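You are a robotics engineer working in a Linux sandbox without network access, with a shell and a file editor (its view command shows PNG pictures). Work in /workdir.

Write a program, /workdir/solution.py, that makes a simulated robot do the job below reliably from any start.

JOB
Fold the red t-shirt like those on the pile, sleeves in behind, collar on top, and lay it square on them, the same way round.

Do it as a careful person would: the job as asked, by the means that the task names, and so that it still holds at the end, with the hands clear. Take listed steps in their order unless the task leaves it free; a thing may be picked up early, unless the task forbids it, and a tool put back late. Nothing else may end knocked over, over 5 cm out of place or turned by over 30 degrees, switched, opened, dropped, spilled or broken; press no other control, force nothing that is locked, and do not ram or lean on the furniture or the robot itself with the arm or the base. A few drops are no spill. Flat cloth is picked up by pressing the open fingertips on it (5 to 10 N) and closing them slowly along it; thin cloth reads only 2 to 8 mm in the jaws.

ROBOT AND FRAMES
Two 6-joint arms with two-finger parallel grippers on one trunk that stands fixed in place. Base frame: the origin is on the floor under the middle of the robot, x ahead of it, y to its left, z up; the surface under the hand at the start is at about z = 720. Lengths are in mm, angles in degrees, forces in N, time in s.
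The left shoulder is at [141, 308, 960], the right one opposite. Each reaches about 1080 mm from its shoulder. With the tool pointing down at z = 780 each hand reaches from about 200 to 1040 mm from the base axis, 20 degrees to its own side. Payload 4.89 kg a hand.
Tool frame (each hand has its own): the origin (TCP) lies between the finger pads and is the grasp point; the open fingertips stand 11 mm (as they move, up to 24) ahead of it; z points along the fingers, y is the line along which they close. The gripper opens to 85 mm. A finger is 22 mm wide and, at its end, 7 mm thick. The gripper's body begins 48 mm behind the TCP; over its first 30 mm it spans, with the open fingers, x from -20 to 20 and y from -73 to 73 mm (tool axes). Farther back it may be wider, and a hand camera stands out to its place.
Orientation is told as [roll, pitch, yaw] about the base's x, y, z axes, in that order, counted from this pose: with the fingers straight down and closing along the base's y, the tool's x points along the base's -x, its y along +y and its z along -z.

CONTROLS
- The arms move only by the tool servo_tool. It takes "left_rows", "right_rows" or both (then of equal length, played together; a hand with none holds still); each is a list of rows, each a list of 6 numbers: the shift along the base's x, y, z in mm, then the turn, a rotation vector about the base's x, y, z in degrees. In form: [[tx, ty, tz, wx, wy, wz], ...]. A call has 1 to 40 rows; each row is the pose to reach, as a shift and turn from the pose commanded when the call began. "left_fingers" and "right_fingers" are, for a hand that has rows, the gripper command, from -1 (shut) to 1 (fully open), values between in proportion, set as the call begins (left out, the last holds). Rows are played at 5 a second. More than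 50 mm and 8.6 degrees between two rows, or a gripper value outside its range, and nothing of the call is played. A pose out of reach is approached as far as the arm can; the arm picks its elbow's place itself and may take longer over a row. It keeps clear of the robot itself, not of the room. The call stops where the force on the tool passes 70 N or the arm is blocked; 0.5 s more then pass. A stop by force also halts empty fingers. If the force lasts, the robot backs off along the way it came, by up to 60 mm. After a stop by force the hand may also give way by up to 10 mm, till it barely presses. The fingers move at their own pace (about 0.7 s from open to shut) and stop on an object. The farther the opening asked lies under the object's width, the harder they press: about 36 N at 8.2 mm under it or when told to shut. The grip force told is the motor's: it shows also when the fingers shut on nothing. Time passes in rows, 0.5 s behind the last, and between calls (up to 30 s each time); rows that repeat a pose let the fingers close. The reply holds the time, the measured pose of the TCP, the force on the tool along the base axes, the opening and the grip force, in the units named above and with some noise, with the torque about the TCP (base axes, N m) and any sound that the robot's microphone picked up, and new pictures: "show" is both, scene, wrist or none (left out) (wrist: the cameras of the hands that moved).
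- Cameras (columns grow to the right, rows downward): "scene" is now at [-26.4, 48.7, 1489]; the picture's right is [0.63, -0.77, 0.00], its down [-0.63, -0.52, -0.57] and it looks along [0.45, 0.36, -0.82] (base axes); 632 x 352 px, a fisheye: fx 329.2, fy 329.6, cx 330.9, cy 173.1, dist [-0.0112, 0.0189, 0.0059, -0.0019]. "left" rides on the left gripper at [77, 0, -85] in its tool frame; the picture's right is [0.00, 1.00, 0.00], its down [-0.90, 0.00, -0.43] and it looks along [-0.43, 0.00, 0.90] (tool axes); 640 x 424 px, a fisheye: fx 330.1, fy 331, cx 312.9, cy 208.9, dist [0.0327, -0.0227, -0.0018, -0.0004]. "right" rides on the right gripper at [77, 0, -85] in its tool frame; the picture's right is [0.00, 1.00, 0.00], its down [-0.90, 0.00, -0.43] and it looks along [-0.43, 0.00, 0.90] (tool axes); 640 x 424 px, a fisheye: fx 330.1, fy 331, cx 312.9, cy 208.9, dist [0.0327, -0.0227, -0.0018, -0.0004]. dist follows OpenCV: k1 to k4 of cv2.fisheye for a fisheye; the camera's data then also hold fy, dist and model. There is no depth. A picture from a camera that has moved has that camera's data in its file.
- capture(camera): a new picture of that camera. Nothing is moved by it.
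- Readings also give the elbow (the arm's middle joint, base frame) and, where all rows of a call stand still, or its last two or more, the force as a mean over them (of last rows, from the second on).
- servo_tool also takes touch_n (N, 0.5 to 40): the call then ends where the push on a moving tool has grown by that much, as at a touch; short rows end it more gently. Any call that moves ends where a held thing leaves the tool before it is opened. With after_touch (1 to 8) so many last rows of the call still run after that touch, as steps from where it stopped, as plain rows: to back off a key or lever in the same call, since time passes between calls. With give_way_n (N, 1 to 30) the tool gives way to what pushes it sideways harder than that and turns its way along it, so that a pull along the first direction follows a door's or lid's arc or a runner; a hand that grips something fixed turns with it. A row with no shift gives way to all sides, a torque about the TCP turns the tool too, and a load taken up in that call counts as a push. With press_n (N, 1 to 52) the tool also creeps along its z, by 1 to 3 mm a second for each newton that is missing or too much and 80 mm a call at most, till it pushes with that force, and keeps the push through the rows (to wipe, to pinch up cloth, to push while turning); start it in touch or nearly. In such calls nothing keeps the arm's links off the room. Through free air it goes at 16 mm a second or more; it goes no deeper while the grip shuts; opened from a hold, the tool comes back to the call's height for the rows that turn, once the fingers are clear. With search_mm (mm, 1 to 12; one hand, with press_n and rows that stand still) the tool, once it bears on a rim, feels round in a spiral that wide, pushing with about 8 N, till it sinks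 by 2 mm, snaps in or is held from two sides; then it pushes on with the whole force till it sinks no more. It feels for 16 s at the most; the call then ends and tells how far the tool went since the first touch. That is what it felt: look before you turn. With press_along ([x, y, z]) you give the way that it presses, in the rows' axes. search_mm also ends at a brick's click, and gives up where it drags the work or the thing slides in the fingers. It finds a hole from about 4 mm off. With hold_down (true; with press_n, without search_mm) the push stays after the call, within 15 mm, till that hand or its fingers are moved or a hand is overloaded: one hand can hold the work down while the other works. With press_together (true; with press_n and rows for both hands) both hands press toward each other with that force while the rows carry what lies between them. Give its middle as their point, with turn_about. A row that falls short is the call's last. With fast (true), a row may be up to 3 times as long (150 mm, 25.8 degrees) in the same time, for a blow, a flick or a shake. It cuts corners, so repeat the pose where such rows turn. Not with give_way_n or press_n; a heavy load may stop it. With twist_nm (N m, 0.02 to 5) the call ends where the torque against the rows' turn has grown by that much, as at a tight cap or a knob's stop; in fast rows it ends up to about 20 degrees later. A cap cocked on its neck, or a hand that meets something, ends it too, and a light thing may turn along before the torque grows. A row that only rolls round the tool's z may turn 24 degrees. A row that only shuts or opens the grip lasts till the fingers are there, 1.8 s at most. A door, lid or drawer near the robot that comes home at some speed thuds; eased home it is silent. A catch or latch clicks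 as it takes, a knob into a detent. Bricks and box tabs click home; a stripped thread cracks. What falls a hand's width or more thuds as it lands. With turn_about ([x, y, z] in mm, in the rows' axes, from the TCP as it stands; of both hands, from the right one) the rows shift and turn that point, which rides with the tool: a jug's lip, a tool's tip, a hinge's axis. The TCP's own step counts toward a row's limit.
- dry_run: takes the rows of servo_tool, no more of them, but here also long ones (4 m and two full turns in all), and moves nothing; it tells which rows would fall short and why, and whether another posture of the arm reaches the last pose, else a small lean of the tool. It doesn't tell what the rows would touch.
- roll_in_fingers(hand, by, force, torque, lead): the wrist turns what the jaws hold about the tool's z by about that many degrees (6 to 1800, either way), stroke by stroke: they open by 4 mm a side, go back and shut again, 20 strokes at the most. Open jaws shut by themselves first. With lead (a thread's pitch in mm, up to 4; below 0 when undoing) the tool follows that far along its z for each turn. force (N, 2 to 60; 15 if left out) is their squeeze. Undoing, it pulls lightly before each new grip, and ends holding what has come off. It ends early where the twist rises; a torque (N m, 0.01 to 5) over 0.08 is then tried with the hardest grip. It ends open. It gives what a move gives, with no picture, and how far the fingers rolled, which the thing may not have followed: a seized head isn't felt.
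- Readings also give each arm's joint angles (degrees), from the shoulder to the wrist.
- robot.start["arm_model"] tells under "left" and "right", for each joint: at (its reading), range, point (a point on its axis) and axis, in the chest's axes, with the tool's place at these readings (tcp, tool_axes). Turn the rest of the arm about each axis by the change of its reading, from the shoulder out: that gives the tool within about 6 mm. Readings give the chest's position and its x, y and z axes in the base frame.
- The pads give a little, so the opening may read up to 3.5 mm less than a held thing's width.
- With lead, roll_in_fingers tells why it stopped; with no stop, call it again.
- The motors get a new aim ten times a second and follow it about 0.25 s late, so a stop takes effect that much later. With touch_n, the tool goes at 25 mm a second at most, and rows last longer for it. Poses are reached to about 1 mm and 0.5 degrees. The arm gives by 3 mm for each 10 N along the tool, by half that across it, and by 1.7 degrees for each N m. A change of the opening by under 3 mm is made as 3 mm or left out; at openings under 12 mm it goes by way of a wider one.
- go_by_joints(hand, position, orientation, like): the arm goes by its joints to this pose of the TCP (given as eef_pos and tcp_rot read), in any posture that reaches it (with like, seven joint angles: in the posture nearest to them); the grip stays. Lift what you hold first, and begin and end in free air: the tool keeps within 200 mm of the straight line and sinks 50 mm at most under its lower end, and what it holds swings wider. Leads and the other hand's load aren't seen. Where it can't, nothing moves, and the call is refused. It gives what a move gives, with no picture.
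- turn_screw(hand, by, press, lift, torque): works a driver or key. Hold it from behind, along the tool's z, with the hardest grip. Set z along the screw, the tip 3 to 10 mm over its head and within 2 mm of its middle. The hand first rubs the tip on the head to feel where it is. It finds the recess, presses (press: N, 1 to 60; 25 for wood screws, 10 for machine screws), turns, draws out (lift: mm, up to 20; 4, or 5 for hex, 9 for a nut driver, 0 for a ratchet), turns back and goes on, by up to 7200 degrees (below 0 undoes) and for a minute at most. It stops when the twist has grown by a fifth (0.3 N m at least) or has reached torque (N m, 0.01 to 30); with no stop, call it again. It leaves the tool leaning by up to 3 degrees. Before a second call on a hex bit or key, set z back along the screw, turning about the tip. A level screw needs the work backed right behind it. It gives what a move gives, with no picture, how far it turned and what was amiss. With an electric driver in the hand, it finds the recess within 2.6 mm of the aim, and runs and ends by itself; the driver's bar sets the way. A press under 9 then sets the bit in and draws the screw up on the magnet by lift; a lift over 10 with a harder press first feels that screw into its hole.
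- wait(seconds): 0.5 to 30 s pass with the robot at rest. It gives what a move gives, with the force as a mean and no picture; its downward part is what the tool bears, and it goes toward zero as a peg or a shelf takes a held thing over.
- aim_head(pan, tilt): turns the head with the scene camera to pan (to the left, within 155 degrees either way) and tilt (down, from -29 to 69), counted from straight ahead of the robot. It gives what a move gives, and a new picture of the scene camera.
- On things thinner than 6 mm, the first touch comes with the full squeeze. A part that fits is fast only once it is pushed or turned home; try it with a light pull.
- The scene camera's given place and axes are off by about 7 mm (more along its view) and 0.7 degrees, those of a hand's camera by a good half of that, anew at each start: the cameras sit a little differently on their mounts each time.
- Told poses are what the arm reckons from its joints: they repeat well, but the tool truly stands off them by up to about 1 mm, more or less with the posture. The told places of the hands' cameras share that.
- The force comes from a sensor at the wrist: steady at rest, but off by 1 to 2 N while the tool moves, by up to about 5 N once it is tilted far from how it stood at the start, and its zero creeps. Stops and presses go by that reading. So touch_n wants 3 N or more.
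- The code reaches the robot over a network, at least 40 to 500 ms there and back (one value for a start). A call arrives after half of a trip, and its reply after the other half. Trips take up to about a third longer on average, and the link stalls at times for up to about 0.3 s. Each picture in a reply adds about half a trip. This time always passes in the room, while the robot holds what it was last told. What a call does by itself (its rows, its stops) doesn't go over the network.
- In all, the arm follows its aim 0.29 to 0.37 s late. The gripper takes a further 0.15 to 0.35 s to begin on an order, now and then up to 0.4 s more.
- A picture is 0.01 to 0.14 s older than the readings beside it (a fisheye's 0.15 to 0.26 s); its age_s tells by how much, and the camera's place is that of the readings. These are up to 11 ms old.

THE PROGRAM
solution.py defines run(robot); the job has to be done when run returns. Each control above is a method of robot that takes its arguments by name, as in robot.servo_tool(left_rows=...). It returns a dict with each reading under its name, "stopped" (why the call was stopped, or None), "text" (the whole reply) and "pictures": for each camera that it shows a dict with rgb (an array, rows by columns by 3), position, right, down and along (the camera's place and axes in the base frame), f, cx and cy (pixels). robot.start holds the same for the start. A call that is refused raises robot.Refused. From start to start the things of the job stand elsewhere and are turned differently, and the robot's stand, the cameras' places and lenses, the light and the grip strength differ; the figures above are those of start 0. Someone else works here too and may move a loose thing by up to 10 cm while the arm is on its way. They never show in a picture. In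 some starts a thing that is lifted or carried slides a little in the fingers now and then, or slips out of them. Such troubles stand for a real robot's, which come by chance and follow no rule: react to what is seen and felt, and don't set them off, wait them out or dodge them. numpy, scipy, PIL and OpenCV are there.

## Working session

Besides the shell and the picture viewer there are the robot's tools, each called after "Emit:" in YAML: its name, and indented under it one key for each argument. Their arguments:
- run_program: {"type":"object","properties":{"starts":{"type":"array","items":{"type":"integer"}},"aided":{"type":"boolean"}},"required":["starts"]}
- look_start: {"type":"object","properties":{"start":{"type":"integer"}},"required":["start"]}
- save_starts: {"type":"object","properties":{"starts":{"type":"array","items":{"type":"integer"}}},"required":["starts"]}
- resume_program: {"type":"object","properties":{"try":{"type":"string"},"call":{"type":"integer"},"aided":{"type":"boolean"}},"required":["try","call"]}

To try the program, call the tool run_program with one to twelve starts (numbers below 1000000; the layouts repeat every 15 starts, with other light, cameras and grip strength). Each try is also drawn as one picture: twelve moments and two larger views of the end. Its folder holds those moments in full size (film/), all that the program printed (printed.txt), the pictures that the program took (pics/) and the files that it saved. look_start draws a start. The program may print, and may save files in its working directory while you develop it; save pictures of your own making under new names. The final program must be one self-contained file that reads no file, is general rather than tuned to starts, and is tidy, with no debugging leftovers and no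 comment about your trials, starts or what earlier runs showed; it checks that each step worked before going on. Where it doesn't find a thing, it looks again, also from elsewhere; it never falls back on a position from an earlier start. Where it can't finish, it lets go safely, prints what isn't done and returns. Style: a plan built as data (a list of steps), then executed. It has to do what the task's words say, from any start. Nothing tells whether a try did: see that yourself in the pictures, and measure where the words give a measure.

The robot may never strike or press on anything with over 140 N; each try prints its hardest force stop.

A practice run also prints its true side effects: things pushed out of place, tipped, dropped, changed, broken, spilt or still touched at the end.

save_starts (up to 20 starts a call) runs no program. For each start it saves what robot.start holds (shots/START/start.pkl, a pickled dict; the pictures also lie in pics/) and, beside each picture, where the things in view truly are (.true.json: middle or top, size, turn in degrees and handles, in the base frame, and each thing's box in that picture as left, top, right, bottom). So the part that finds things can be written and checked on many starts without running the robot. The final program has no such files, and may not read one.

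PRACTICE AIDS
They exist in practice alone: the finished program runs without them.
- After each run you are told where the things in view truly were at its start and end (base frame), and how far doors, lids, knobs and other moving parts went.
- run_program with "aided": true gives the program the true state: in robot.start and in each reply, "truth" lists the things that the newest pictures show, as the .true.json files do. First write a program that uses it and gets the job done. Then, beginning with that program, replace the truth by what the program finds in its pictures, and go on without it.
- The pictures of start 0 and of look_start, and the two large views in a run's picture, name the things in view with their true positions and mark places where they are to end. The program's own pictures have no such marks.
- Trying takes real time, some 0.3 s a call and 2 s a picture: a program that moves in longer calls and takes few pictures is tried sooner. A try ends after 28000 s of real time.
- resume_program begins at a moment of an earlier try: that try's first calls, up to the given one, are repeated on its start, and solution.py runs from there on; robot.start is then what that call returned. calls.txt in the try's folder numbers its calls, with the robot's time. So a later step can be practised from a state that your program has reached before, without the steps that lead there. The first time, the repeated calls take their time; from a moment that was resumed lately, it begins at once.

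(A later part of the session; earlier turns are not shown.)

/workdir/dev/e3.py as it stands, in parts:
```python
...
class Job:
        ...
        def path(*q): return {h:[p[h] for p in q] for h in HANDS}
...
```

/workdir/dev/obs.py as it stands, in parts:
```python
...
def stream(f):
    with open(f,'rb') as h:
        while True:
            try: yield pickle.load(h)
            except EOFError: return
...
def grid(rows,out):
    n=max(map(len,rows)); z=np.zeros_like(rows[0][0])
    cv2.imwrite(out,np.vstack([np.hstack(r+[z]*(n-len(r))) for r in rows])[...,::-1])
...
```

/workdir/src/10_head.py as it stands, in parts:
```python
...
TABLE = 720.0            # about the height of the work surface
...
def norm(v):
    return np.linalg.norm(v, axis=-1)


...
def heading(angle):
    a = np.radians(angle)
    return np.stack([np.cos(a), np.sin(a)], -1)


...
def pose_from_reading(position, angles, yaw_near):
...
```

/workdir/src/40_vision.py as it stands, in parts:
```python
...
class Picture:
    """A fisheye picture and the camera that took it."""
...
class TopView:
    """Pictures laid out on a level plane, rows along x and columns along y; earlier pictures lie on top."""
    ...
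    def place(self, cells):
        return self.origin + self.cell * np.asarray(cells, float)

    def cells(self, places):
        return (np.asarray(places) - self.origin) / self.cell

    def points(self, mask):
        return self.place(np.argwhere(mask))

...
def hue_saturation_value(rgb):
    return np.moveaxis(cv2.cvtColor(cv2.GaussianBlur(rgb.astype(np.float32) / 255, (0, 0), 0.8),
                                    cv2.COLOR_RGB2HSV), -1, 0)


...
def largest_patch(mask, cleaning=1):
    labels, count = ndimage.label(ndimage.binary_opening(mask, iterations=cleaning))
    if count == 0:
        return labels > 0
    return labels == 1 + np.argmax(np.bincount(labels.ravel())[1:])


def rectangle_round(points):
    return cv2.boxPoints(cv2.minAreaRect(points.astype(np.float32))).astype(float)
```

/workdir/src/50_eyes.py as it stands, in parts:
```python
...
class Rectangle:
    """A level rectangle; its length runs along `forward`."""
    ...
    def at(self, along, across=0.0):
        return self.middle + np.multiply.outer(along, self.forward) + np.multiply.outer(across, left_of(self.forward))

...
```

```bash
cd /workdir && cat dev/mock.py dev/obs.py; ls runs; ls runs/005_start13
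```

```text
"""kinematic stand-in for the robot: catches crashes and bad rows; the cloth never moves"""
import pickle,json,sys,os,numpy as np,cv2
from scipy.spatial.transform import Rotation as Rot
sys.path.insert(0,'/workdir/dev'); from cam import Cam
class Refused(Exception): pass
class Mock:
    Refused=Refused
    def __init__(s,i,G):
        s.G=G; s.start=pickle.load(open(f'/workdir/shots/{i}/start.pkl','rb')); th={}
        for c in ('scene','left','right'):
            for t in json.load(open(f'/workdir/shots/{i}/pics/000_{c}.true.json'))['things']: th[t['name']]=t
        if len(th)<2: th['t']={'name':'folded teal t-shirt','centre':[200,-740,751],'yaw':-140}
        s.start['truth']=s.truth=list(th.values()); s.t=0; s.st=dict(s.start); s.arm={h:G['Arm'](s.start['arm_model'][h],np.array([0,0,960.])) for h in ('left','right')}
        s.P={h:np.array(s.start[h+'_eef_pos']) for h in s.arm}; s.R={h:Rot.from_euler('xyz',s.start[h+'_tcp_rot'],degrees=True) for h in s.arm}
        s.P0,s.R0=dict(s.P),dict(s.R); s.yaw={h:0. for h in s.arm}; s.w={h:85. for h in s.arm}; s.worst=99
        s.room=G['Room'](s.arm)
        m=np.array(s.truth[0]['centre'][:2]); rot=i in(2,8,11)
        s.ang=-45 if rot else 0; s.mc={0:(600,210),1:(590,-20),2:(440,-380),3:(575,-10),4:(580,0),5:(690,195),6:(590,110),7:(640,0),8:(440,-400),9:(580,50),10:(680,0),11:(420,-420),12:(690,120),13:(590,-20),14:(570,-20)}[i%15]
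        s.paint(None)
    def paint(s,poly):
        im=np.full((1400,1400,3),170,np.uint8); px=lambda q:((np.array(q)+[900,1400])/2)[...,::-1].astype(np.int32)
        def rect(c,a,l,w):
            f=s.G['heading'](a); g=s.G['left_of'](f); return np.array([c+f*l/2*x+g*w/2*y for x,y in((1,1),(1,-1),(-1,-1),(-1,1))])
        cv2.fillPoly(im,[px(rect(np.array(s.mc),s.ang,800,1200))],(80,120,165)); t=s.truth[1]
        cv2.fillPoly(im,[px(rect(np.array(t['centre'][:2]),t['yaw']+90,229,189))],(70,180,180))
        cv2.fillPoly(im,[px(np.array(s.truth[0]['corners'])[:,:2] if poly is None else poly)],(200,70,60)); s.im=im
    def pic(s,c):
        p=dict(s.start['pictures'][c])
        if c!='scene':
            D=s.R[c]*s.R0[c].inv(); p['position']=s.P[c]+D.apply(p['position']-s.P0[c])
            for k in('right','down','along'): p[k]=D.apply(p[k])
        C=Cam(p); h,w=C.rgb.shape[:2]; uv=np.stack(np.meshgrid(np.arange(w),np.arange(h)),-1); q=C.on_plane(uv,722)
        p['rgb']=cv2.remap(s.im,((q[...,1]+1400)/2).astype('f'),((q[...,0]+900)/2).astype('f'),1); return p
    def capture(s,camera): return {'pictures':{camera:s.pic(camera)},'truth':s.truth,'stopped':None,'text':''}
    def reply(s,show=None,stop=None):
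        r=dict(s.start); r['t']=round(s.t,1); r['pictures']={}; r['stopped']=stop; r['text']=''
        for h in s.arm:
            r[h+'_eef_pos']=s.P[h].round(1).tolist(); r[h+'_tcp_rot']=s.R[h].as_euler('xyz',degrees=True).tolist(); r[h+'_gripper_width']=s.w[h]
            r[h+'_joint angles']=[0]*6+[s.arm[h].side*s.yaw[h]]
            if show in('wrist','both'): r['pictures'][h]=s.pic(h)
        if show in('scene','both'): r['pictures']['scene']=s.pic('scene')
        return r
    def aim_head(s,**k): return s.reply('scene')
    def wait(s,seconds): s.t+=seconds; return s.reply()
    def dry_run(s,**k): return {'text':''}
    def servo_tool(s,show=None,fast=False,**k):
        json.dumps(k); poses={}; n=0; stop=None
        for h in s.arm:
            if h+'_fingers' in k:
                assert h+'_rows' in k and abs(k[h+'_fingers'])<=1; s.w[h]=max(4.,(k[h+'_fingers']+1)*42.5)
            rows=np.array(k.get(h+'_rows',[[0]*6]),float); assert 1<=len(rows)<=40; n=max(n,len(rows))
            a=np.vstack([np.zeros(6),rows]); R=Rot.from_rotvec(a[:,3:],degrees=True)
            if np.linalg.norm(np.diff(a[:,:3],axis=0),axis=1).max()>50*(1+2*fast) or np.degrees((R[1:]*R[:-1].inv()).magnitude().max())>8.6*(1+2*fast): raise Refused('step')
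            ps=[]
            for q,r in zip(rows,R[1:]):
                p=s.G['pose_from_reading'](s.P[h]+q[:3],(r*s.R[h]).as_euler('xyz',degrees=True),s.yaw[h]); s.yaw[h]=p[3]; ps.append(p)
            s.P[h]=s.P[h]+rows[-1,:3]; s.R[h]=R[-1]*s.R[h]; poses[h]=np.array(ps)
        if 'touch_n' in k: stop='stopped in row 1 (x hand): the force on the tool changed by as much as was asked'
        r=s.room.for_hands(poses).min()
        if r<-8: print('   tight',round(r),s.t,{h:(round(s.arm[h].balls(p)[1].min()),p[-1].round().tolist()) for h,p in poses.items()})
        s.t+=n/5+.8; return s.reply(show,stop)
if __name__=='__main__':
    os.makedirs('/tmp/mock',exist_ok=True); os.chdir('/tmp/mock')
    for i in map(int,sys.argv[1:]):
        G={}; exec(compile(open('/workdir/solution.py').read(),'/workdir/solution.py','exec'),G); print('start',i); G['run'](Mock(i,G))
        os.system(f'cp log.txt log{i}.txt')
import glob,pickle,types,sys
exec(''.join(open(f).read() for f in sorted(glob.glob('/workdir/src/[1-5]*.py'))))
def stream(f):
    with open(f,'rb') as h:
        while True:
            try: yield pickle.load(h)
            except EOFError: return
def pic(d):
    p=Picture.__new__(Picture); p.__dict__.update(d); return p
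def observations(run):
    for tag,n,ps,T,*more in stream(run+'/obs.pkl'): yield tag,n,[pic(p) for p in ps],T
def tile(pics,T,label,half=320,cell=2.5,z=723,mid=None,marks=True):
    if mid is None:
        v=TopView(pics,(580,0),800,z,5.); P=v.points(largest_patch(is_red(v.rgb))); mid=(P.min(0)+P.max(0))/2
    v=TopView(pics,mid,half,z,cell); im=np.ascontiguousarray(v.rgb[::-1,::-1]); n=len(im)
    px=lambda p:tuple(int(round(x)) for x in (n-1-v.cells(np.array(p)[:2]))[::-1])
    if T and marks:
        for c,p in zip(((0,255,255),(0,255,255),(255,255,0),(255,255,0),(255,255,255)),T['own_corners']+[T['neck']]): cv2.circle(im,px(p),2,c,-1)
    cv2.putText(im,label,(2,12),0,.42,(255,255,255),1); return im,px
def grid(rows,out):
    n=max(map(len,rows)); z=np.zeros_like(rows[0][0])
    cv2.imwrite(out,np.vstack([np.hstack(r+[z]*(n-len(r))) for r in rows])[...,::-1])
if __name__=='__main__':
    grid([[tile(ps,T,f"{r.split('start')[1]} {tag} #{n} {T['lies_open'] if T else ''}",300,2.8)[0] for tag,n,ps,T in observations(r) if tag!='heap'][:8] for r in sys.argv[2:]],sys.argv[1])
002_start1
003_start3
004_start1
004_start13
004_start3
004_start4
005_start0
005_start1
005_start10
005_start12
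005_start13
005_start14
005_start3
005_start4
005_start5
005_start6
005_start7
005_start9
calls.txt
film
film.png
log.txt
obs.pkl
pics
printed.txt
shots.pkl
solution.py
```

```bash
cd /workdir && python3 dev/obs.py view/a.png runs/005_start{0,1,6,9,10,13} && python3 dev/obs.py view/b.png runs/005_start{3,4,5,7,12,14}
```

```text
(no output)
```

View /workdir/view/a.png

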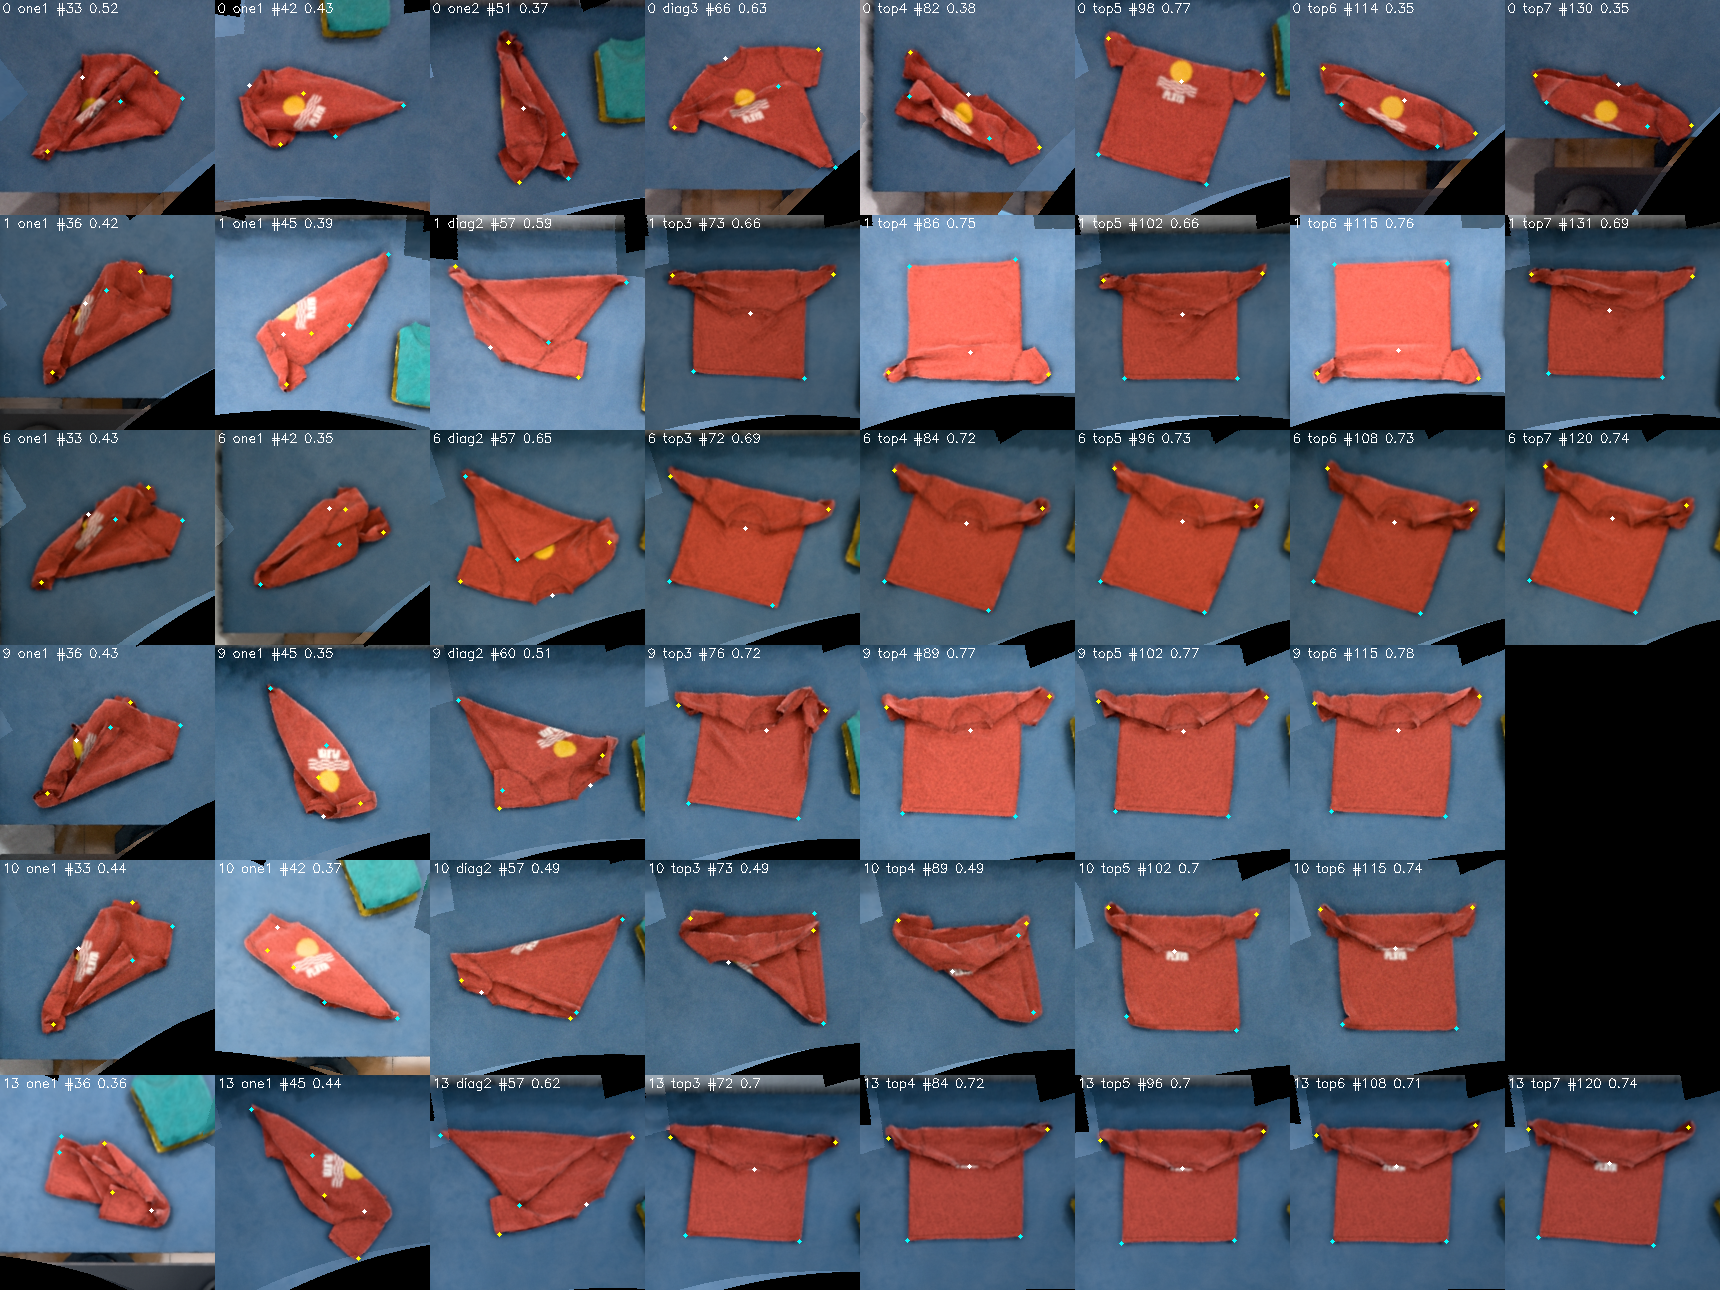

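View /workdir/view/b.png

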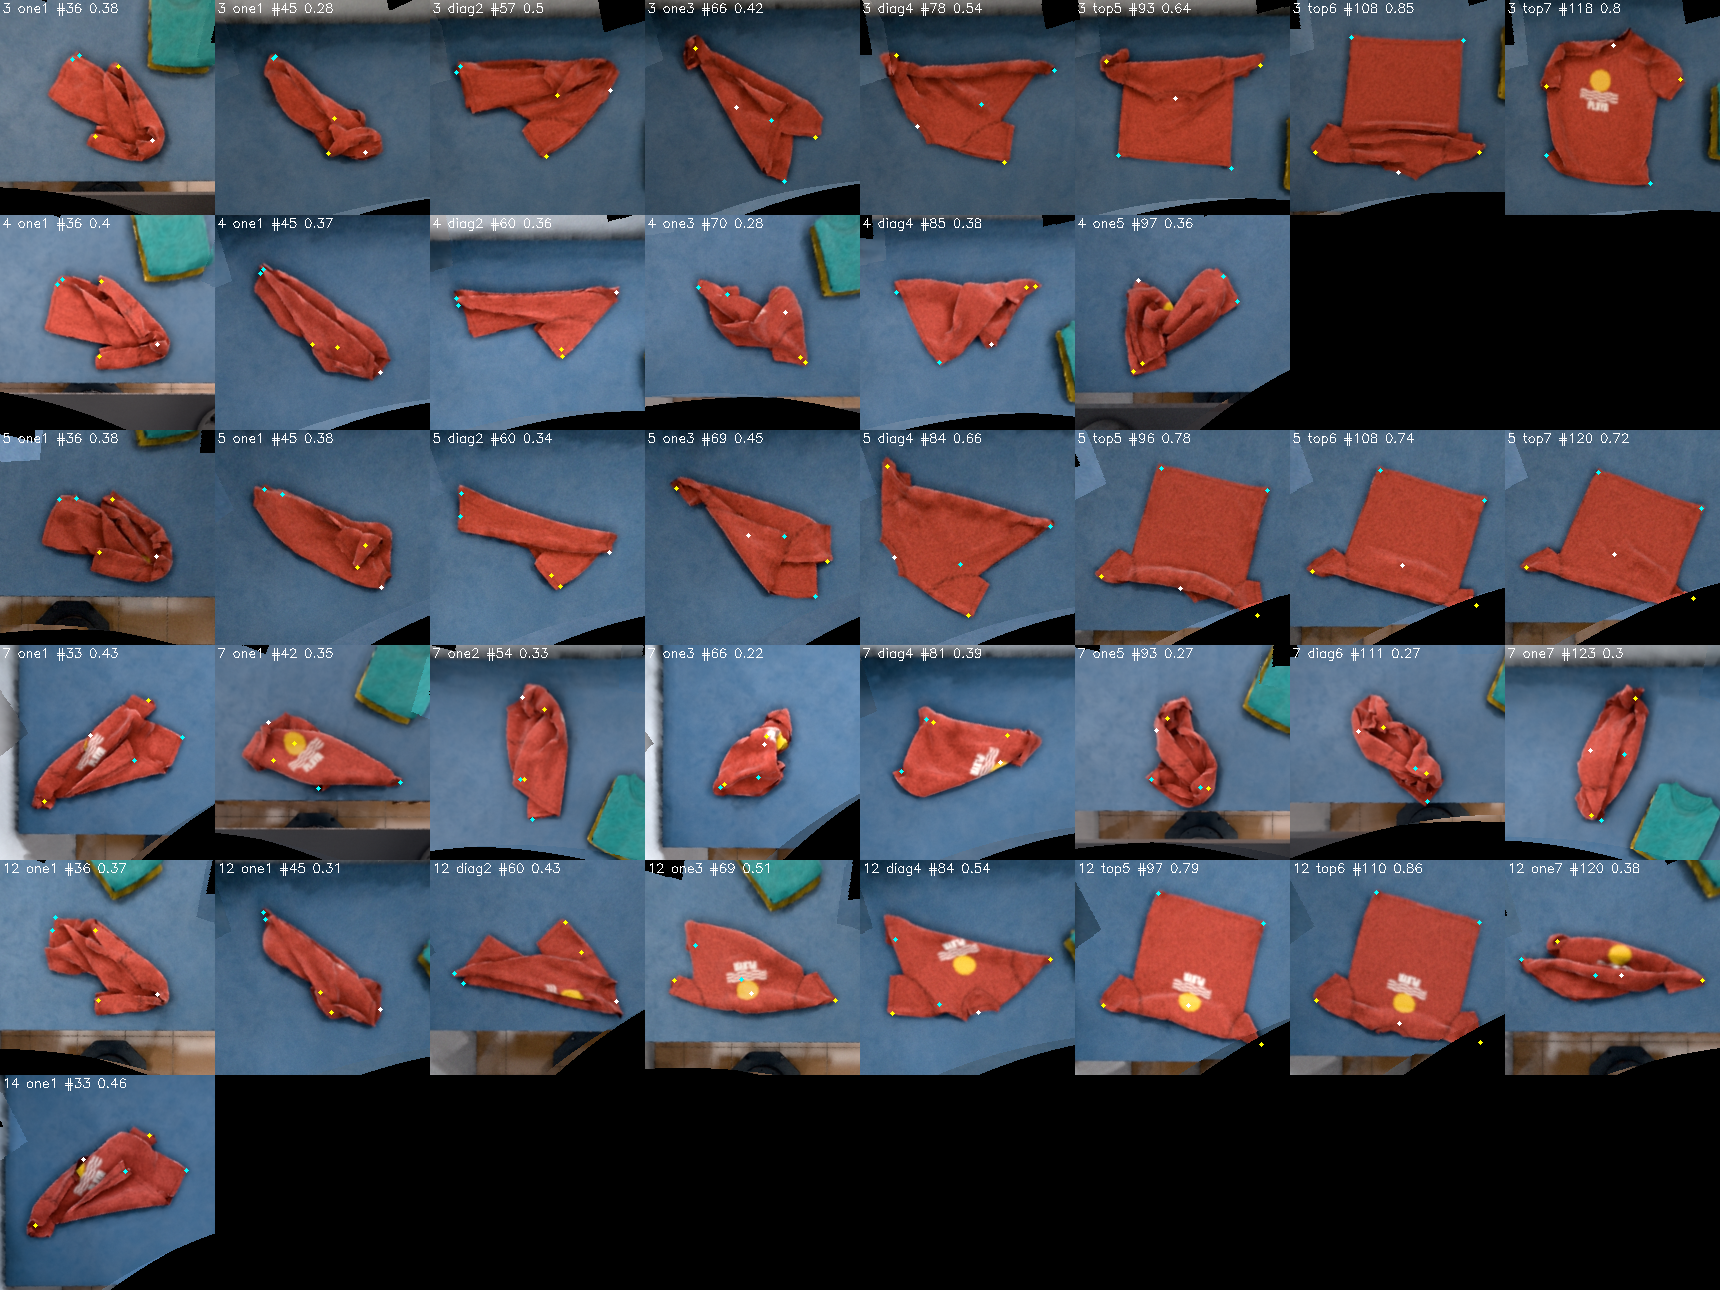

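View /workdir/start0/pics/000_scene.png

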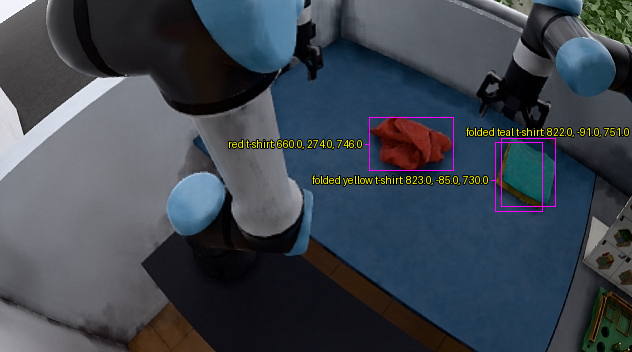

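```bash
cd /workdir && cat > dev/sv.py <<'EOF'
import sys; sys.path.insert(0,'/workdir/dev')
from obs import *
def handpose(p):
    A=np.array([p['right'],p['down'],p['along']]); B=np.array([[0,1,0],[-.903,0,-.43],[-.43,0,.903]])
    T=A.T@B; pos=np.array(p['position'])-T@np.array([77,0,-85.])
    R=Rotation.from_matrix(T*[-1,1,-1]); return pose_from_reading(pos,R.as_euler('xyz',degrees=True),0)
def pictures(run):
    for n,tag,res in stream(run+'/shots.pkl'):
        for c,p in res['pictures'].items(): yield n,tag,c,Picture(p,None if c=='scene' else handpose(p)),res
if __name__=='__main__':
    rows=[]
    for r in sys.argv[2:]:
        ps=[p for n,tag,c,p,res in pictures(r) if tag=='start' and n>0][:6]
        rows.append([cv2.resize(p.rgb,(320,212)) for p in ps])
    grid(rows,sys.argv[1])
EOF
python3 dev/sv.py view/a.png runs/005_start{14,0,5,7,10,13}; grep -h "^mat" runs/005_start*/log.txt; head -40 runs/005_start14/log.txt | cut -c1-200
```

```text
mat [[229.0, -353.0], [1037.0, -353.0], [1037.0, 867.0], [229.0, 867.0]]
mat [[185.0, 593.0], [190.0, -622.0], [996.0, -618.0], [991.0, 596.0]]
mat [[222.0, -561.0], [1040.0, -569.0], [1053.0, 647.0], [234.0, 655.0]]
mat [[270.0, -527.0], [1100.0, -533.0], [1108.0, 694.0], [278.0, 699.0]]
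mat [[153.0, -556.0], [1007.0, -572.0], [1030.0, 672.0], [176.0, 688.0]]
mat [[118.0, -837.0], [1016.0, -876.0], [1085.0, 699.0], [187.0, 738.0]]
mat [[189.0, 595.0], [194.0, -613.0], [996.0, -610.0], [991.0, 599.0]]
mat [[170.0, -613.0], [989.0, -616.0], [993.0, 600.0], [174.0, 602.0]]
mat [[286.0, -426.0], [1098.0, -426.0], [1098.0, 802.0], [286.0, 802.0]]
mat [[193.0, 700.0], [193.0, -512.0], [997.0, -512.0], [997.0, 700.0]]
mat [[165.0, -567.0], [1053.0, -579.0], [1070.0, 657.0], [182.0, 669.0]]
mat [[220.0, -612.0], [1051.0, -621.0], [1065.0, 601.0], [234.0, 610.0]]
#1 [2] t=1.7 start n=4   |l 520 326 1149.9 r 0 0 0 F -1 1 -1 w85.3 |r 684 -276 1150.1 r 0 0 -0 F 0 -0 0 w85.3
      left joints allow a turn about the tool's z of: [170.0, -180.0] / right joints allow a turn about the tool's z of: [170.0, -170.0]
#2 [5] t=3.8 start n=6 fast=True  |l 483 493 1219.9 r -0 0 10 F -0 -0 -0 w85.3 |r 488 -460 1220.2 r 0 -0 -5 F 0 0 0 w85.3
      left joints allow a turn about the tool's z of: [150.0, -190.0] / right joints allow a turn about the tool's z of: [190.0, -150.0]
#3 start capture {'camera': 'left'}
#4 start capture {'camera': 'right'}
#5 [13] t=6.2 start n=5 fast=True  |l 484 494 1160.3 r 0 35 10 F 0 2 1 w85.3 |r 488 -460 1160.0 r 0 35 -5 F 1 -1 -0 w85.3
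      left joints allow a turn about the tool's z of: [160.0, -180.0] / right joints allow a turn about the tool's z of: [180.0, -160.0]
#6 start capture {'camera': 'left'}
#7 start capture {'camera': 'right'}
#8 [21] t=9.0 start n=7 fast=True left_fingers=1.0 right_fingers=1.0  |l 527 141 1220.5 r -12 0 3 F 0 1 -0 w85.3 |r 539 -83 1219.7 r 12 0 3 F 0 -1 0 w85.3
      left joints allow a turn about the tool's z of: [190.0, -160.0] / right joints allow a turn about the tool's z of: [160.0, -190.0]
#9 start capture {'camera': 'left'}
#10 start capture {'camera': 'right'}
mat [[118.0, -837.0], [1016.0, -876.0], [1085.0, 699.0], [187.0, 738.0]]
#11 [29] t=12.2 start n=8 fast=True  |l 483 55 1220.2 r 0 -0 -80 F 0 1 0 w85.3 |r 481 -509 1220.1 r 0 0 -12 F 0 0 0 w85.3
      left joints allow a turn about the tool's z of: [120.0, -220.0] / right joints allow a turn about the tool's z of: [190.0, -150.0]
#12 start capture {'camera': 'left'}
#13 [35] t=15.0 start n=8 fast=True  |l 545 145 1220.5 r -0 -0 10 F -0 0 -0 w85.3 |r 480 -509 1220.0 r 0 0 -12 F 0 0 0 w85.3
      left joints allow a turn about the tool's z of: [200.0, -150.0] / right joints allow a turn about the tool's z of: [190.0, -150.0]
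#14 start capture {'camera': 'left'}
#15 [40] t=17.8 start n=8 fast=True  |l 489 442 1220.9 r 0 0 3 F -0 0 -0 w85.3 |r 554 -82 1220.1 r 0 0 -6 F 0 -1 0 w85.3
      left joints allow a turn about the tool's z of: [150.0, -190.0] / right joints allow a turn about the tool's z of: [140.0, -200.0]
#16 start capture {'camera': 'right'}
#17 [46] t=20.6 start n=8 fast=True  |l 489 442 1220.7 r 0 0 3 F 0 0 -0 w85.3 |r 485 1 1220.2 r -0 0 85 F 0 -1 0 w85.3
      left joints allow a turn about the tool's z of: [150.0, -190.0] / right joints allow a turn about the tool's z of: [220.0, -120.0]
#18 start capture {'camera': 'right'}
cal {'left': array([-2.65859443, -1.57654777]), 'right': array([-3.79869532,  0.38795565])}
#19 start capture {'camera': 'right'}
#20 [55] t=22.7 start n=0 pan=3.06 tilt=40 
#21 [59] t=25.2 start n=8 fast=True  |l 549 150 1000.3 r 0 0 0 F -0 0 -1 w85.3 |r 550 -150 1000.1 r 0 -0 0 F 0 -0 0 w85.3
      left joints allow a turn about the tool's z of: [190.0, -160.0] / right joints allow a turn about the tool's z of: [160.0, -190.0]
every row is in reach
every row is in reach
#22 [62] t=27.5 heap n=5 fast=True left_fingers=1.0 right_fingers=1.0  |l 527 141 1220.2 r -12 0 3 F -1 0 -1 w85.3 |r 538 -83 1219.9 r 12 0 3 F 0 -1 -0 w85.3
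      left joints allow a turn about the tool's z of: [190.0, -160.0] / right joints allow a turn about the tool's z of: [160.0, -190.0]
#23 heap capture {'camera': 'left'}
#24 heap capture {'camera': 'right'}
obs heap [602.  62.] area 35040 {'name': 'red t-shirt', 'centre': [609.0, 49.0, 746.0], 'corners': [[536.0, -20.0, 751.0], [694.0, -55.0, 727.0], [658.0, 152.0, 728.0], [504.0, 100.0, 725.0]], 'top_z'
lay_out 38 left [678. -42. 744. -59.   0.   0.] [ 671.  -17. 1260.  -60.   10.   -7.] [401. 451. 752. -60.   0.   0.]
```

View /workdir/view/a.png

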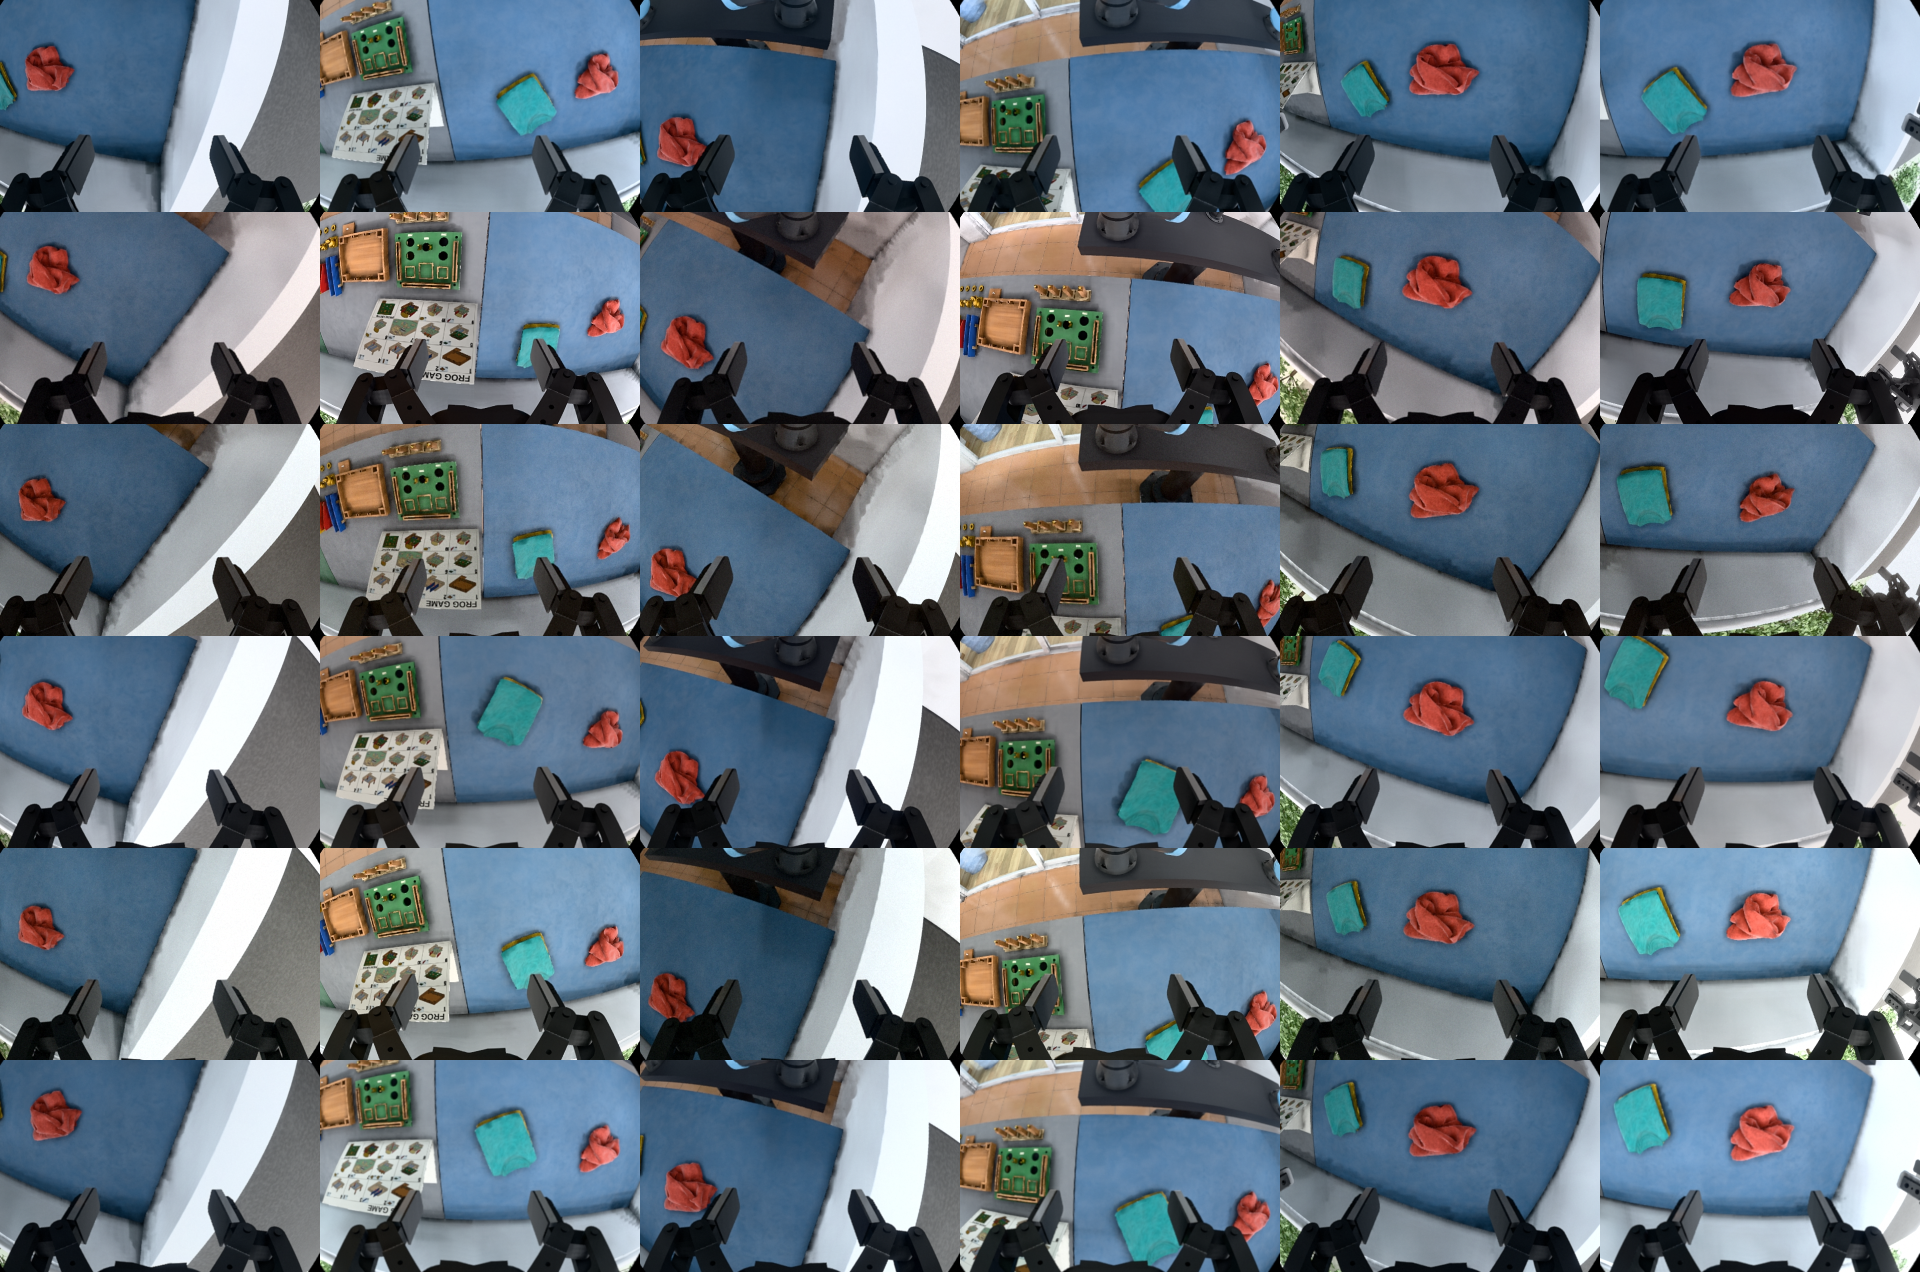

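```bash
cd /workdir && cat > dev/m1.py <<'EOF'
import sys; sys.path.insert(0,'/workdir/dev')
from sv import *
def is_mat(rgb):
    hue, saturation, value = hue_saturation_value(rgb)
    blue = (abs(hue - 214) < 19) & (saturation > 0.2) & (value > 0.08)
    return blue & (saturation > 0.68 * np.percentile(saturation[blue], 70)) if blue.any() else blue
rows=[];row=[]
for r in sorted(glob.glob('runs/005_start*')):
    ps=[p for n,tag,c,p,res in pictures(r) if tag=='start' and n>0][:6]
    votes=0
    for p in ps:
        v=TopView([p],(600,0),1000,TABLE,4.0); near=norm(v.place(np.moveaxis(np.indices(v.seen.shape),0,-1))-p.origin[:2])<800
        votes=votes+(v.seen&near)*np.where(is_mat(v.rgb),1,-.7)
    m=largest_patch(votes>0,4); c=rectangle_round(v.points(m)); print(r,c.round().tolist(),norm(c-np.roll(c,1,0))[:2].round())
    im=np.dstack([np.clip(128+30*votes,0,255).astype('u1')]*3); cv2.polylines(im,[v.cells(c)[:,::-1].astype('i')],True,(255,0,0))
    row.append(np.ascontiguousarray(im[::-1,::-1][110:400,20:460]))
    if len(row)==4: rows.append(row); row=[]
grid(rows,'view/a.png')
EOF
python3 dev/m1.py
```

```text
runs/005_start0 [[228.0, -352.0], [1036.0, -352.0], [1036.0, 844.0], [228.0, 844.0]] [1196.  808.]
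runs/005_start1 [[184.0, 588.0], [184.0, -620.0], [992.0, -620.0], [992.0, 588.0]] [ 808. 1208.]
runs/005_start10 [[221.0, -560.0], [1037.0, -567.0], [1048.0, 647.0], [233.0, 654.0]] [1214.  816.]
runs/005_start12 [[265.0, -520.0], [1089.0, -528.0], [1100.0, 690.0], [276.0, 698.0]] [1218.  825.]
runs/005_start13 [[163.0, -556.0], [992.0, -564.0], [1004.0, 642.0], [176.0, 650.0]] [1206.  829.]
runs/005_start14 [[176.0, -612.0], [1016.0, -612.0], [1016.0, 604.0], [176.0, 604.0]] [1216.  840.]
runs/005_start3 [[187.0, 593.0], [191.0, -615.0], [997.0, -612.0], [992.0, 597.0]] [ 805. 1208.]
runs/005_start4 [[176.0, -616.0], [992.0, -616.0], [992.0, 596.0], [176.0, 596.0]] [1212.  816.]
runs/005_start5 [[284.0, -424.0], [1100.0, -424.0], [1100.0, 800.0], [284.0, 800.0]] [1224.  816.]
runs/005_start6 [[190.0, 694.0], [195.0, -512.0], [1002.0, -508.0], [996.0, 698.0]] [ 806. 1205.]
runs/005_start7 [[192.0, -556.0], [1060.0, -556.0], [1060.0, 640.0], [192.0, 640.0]] [1196.  868.]
runs/005_start9 [[214.0, -611.0], [1043.0, -625.0], [1065.0, 595.0], [236.0, 610.0]] [1221.  829.]
```

View /workdir/view/a.png

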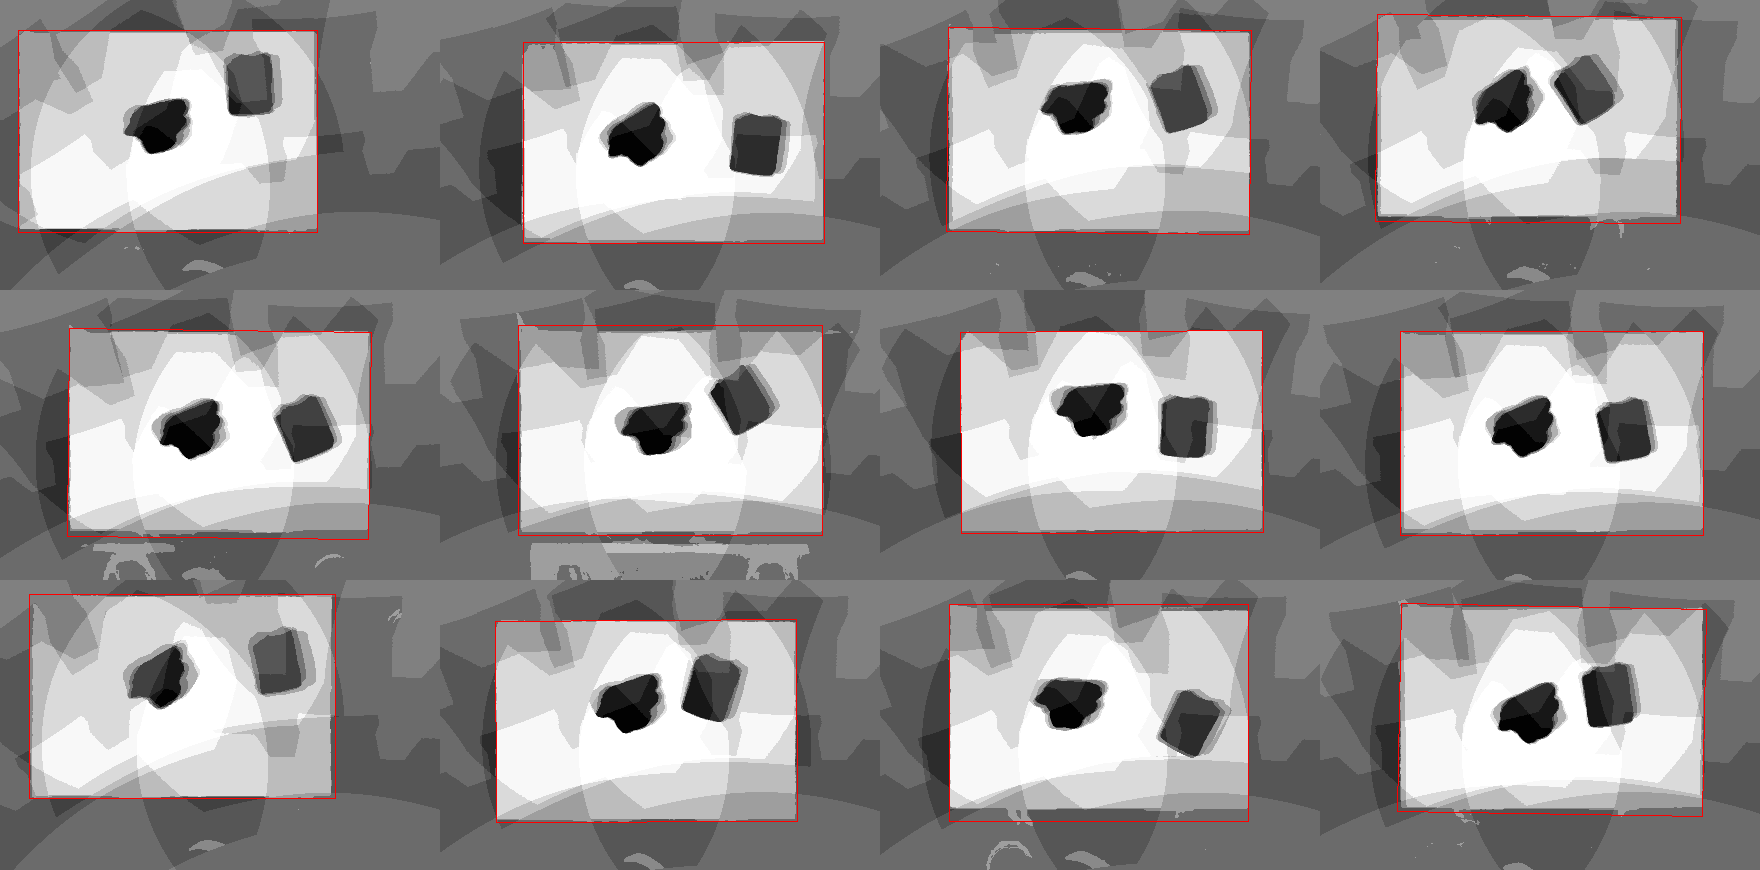

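```bash
cd /workdir && cat > dev/m2.py <<'EOF'
import sys; sys.path.insert(0,'/workdir/dev')
from sv import *
rows=[];row=[]
for r in sorted(glob.glob('runs/005_start*')):
    best=None
    for n,tag,c,p,res in pictures(r):
        if n>30: break
        ts=[t for t in res.get('truth',[]) if 'teal' in t['name']]
        if not ts or c=='scene': continue
        t=ts[0]; m=np.array(t['centre'][:2]); v=TopView([p],m,170,757,1.0)
        s=norm(p.origin[:2]-m)+5000*(1-v.seen[40:-40,40:-40].mean())
        if best is None or s<best[0]: best=s,v,t
    s,v,t=best; im=v.rgb.copy(); R=Rectangle(np.array(t['centre'][:2]),heading(t['yaw']+90),229,189,762)
    for q in R.at(np.array([1,1,-1,-1])*114.5,np.array([1,-1,-1,1])*94.5): cv2.circle(im,tuple(v.cells(q)[::-1].astype(int)),2,(255,0,0),-1)
    row.append(np.ascontiguousarray(im[::-1,::-1])); print(r,round(s),t)
    if len(row)==4: rows.append(row); row=[]
grid(rows,'view/a.png')
EOF
python3 dev/m2.py | cut -c1-330
```

```text
runs/005_start0 2784 {'name': 'folded teal t-shirt', 'centre': [822.0, -91.0, 751.0], 'size': [189.0, 229.0, 21.0], 'yaw': -85.0, 'tilt': 0, 'foot_top_z': [741.0, 762.0]}
runs/005_start1 844 {'name': 'folded teal t-shirt', 'centre': [580.0, -341.0, 751.0], 'size': [189.0, 229.0, 21.0], 'yaw': -96.0, 'tilt': 0, 'foot_top_z': [741.0, 762.0]}
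runs/005_start10 439 {'name': 'folded teal t-shirt', 'centre': [767.0, -275.0, 751.0], 'size': [189.0, 229.0, 21.0], 'yaw': -69.0, 'tilt': 0, 'foot_top_z': [741.0, 762.0]}
runs/005_start12 1786 {'name': 'folded teal t-shirt', 'centre': [799.0, -127.0, 751.0], 'size': [189.0, 229.0, 21.0], 'yaw': -55.0, 'tilt': 0, 'foot_top_z': [741.0, 762.0]}
runs/005_start13 497 {'name': 'folded teal t-shirt', 'centre': [605.0, -297.0, 751.0], 'size': [189.0, 229.0, 21.0], 'yaw': -66.0, 'tilt': 0, 'foot_top_z': [741.0, 762.0]}
runs/005_start14 203 {'name': 'folded teal t-shirt', 'centre': [718.0, -277.0, 751.0], 'size': [189.0, 229.0, 21.0], 'yaw': -57.0, 'tilt': 0, 'foot_top_z': [741.0, 762.0]}
runs/005_start3 384 {'name': 'folded teal t-shirt', 'centre': [609.0, -300.0, 751.0], 'size': [189.0, 229.0, 21.0], 'yaw': -92.0, 'tilt': 0, 'foot_top_z': [741.0, 762.0]}
runs/005_start4 530 {'name': 'folded teal t-shirt', 'centre': [598.0, -295.0, 751.0], 'size': [189.0, 229.0, 21.0], 'yaw': -78.0, 'tilt': 0, 'foot_top_z': [741.0, 762.0]}
runs/005_start5 1821 {'name': 'folded teal t-shirt', 'centre': [826.0, -187.0, 751.0], 'size': [189.0, 229.0, 21.0], 'yaw': -77.0, 'tilt': 0, 'foot_top_z': [741.0, 762.0]}
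runs/005_start6 652 {'name': 'folded teal t-shirt', 'centre': [719.0, -170.0, 751.0], 'size': [189.0, 229.0, 21.0], 'yaw': -105.0, 'tilt': 0, 'foot_top_z': [741.0, 762.0]}
runs/005_start7 220 {'name': 'folded teal t-shirt', 'centre': [587.0, -323.0, 751.0], 'size': [189.0, 229.0, 21.0], 'yaw': -115.0, 'tilt': 0, 'foot_top_z': [741.0, 762.0]}
runs/005_start9 347 {'name': 'folded teal t-shirt', 'centre': [692.0, -231.0, 751.0], 'size': [189.0, 229.0, 21.0], 'yaw': -80.0, 'tilt': 0, 'foot_top_z': [741.0, 762.0]}
```

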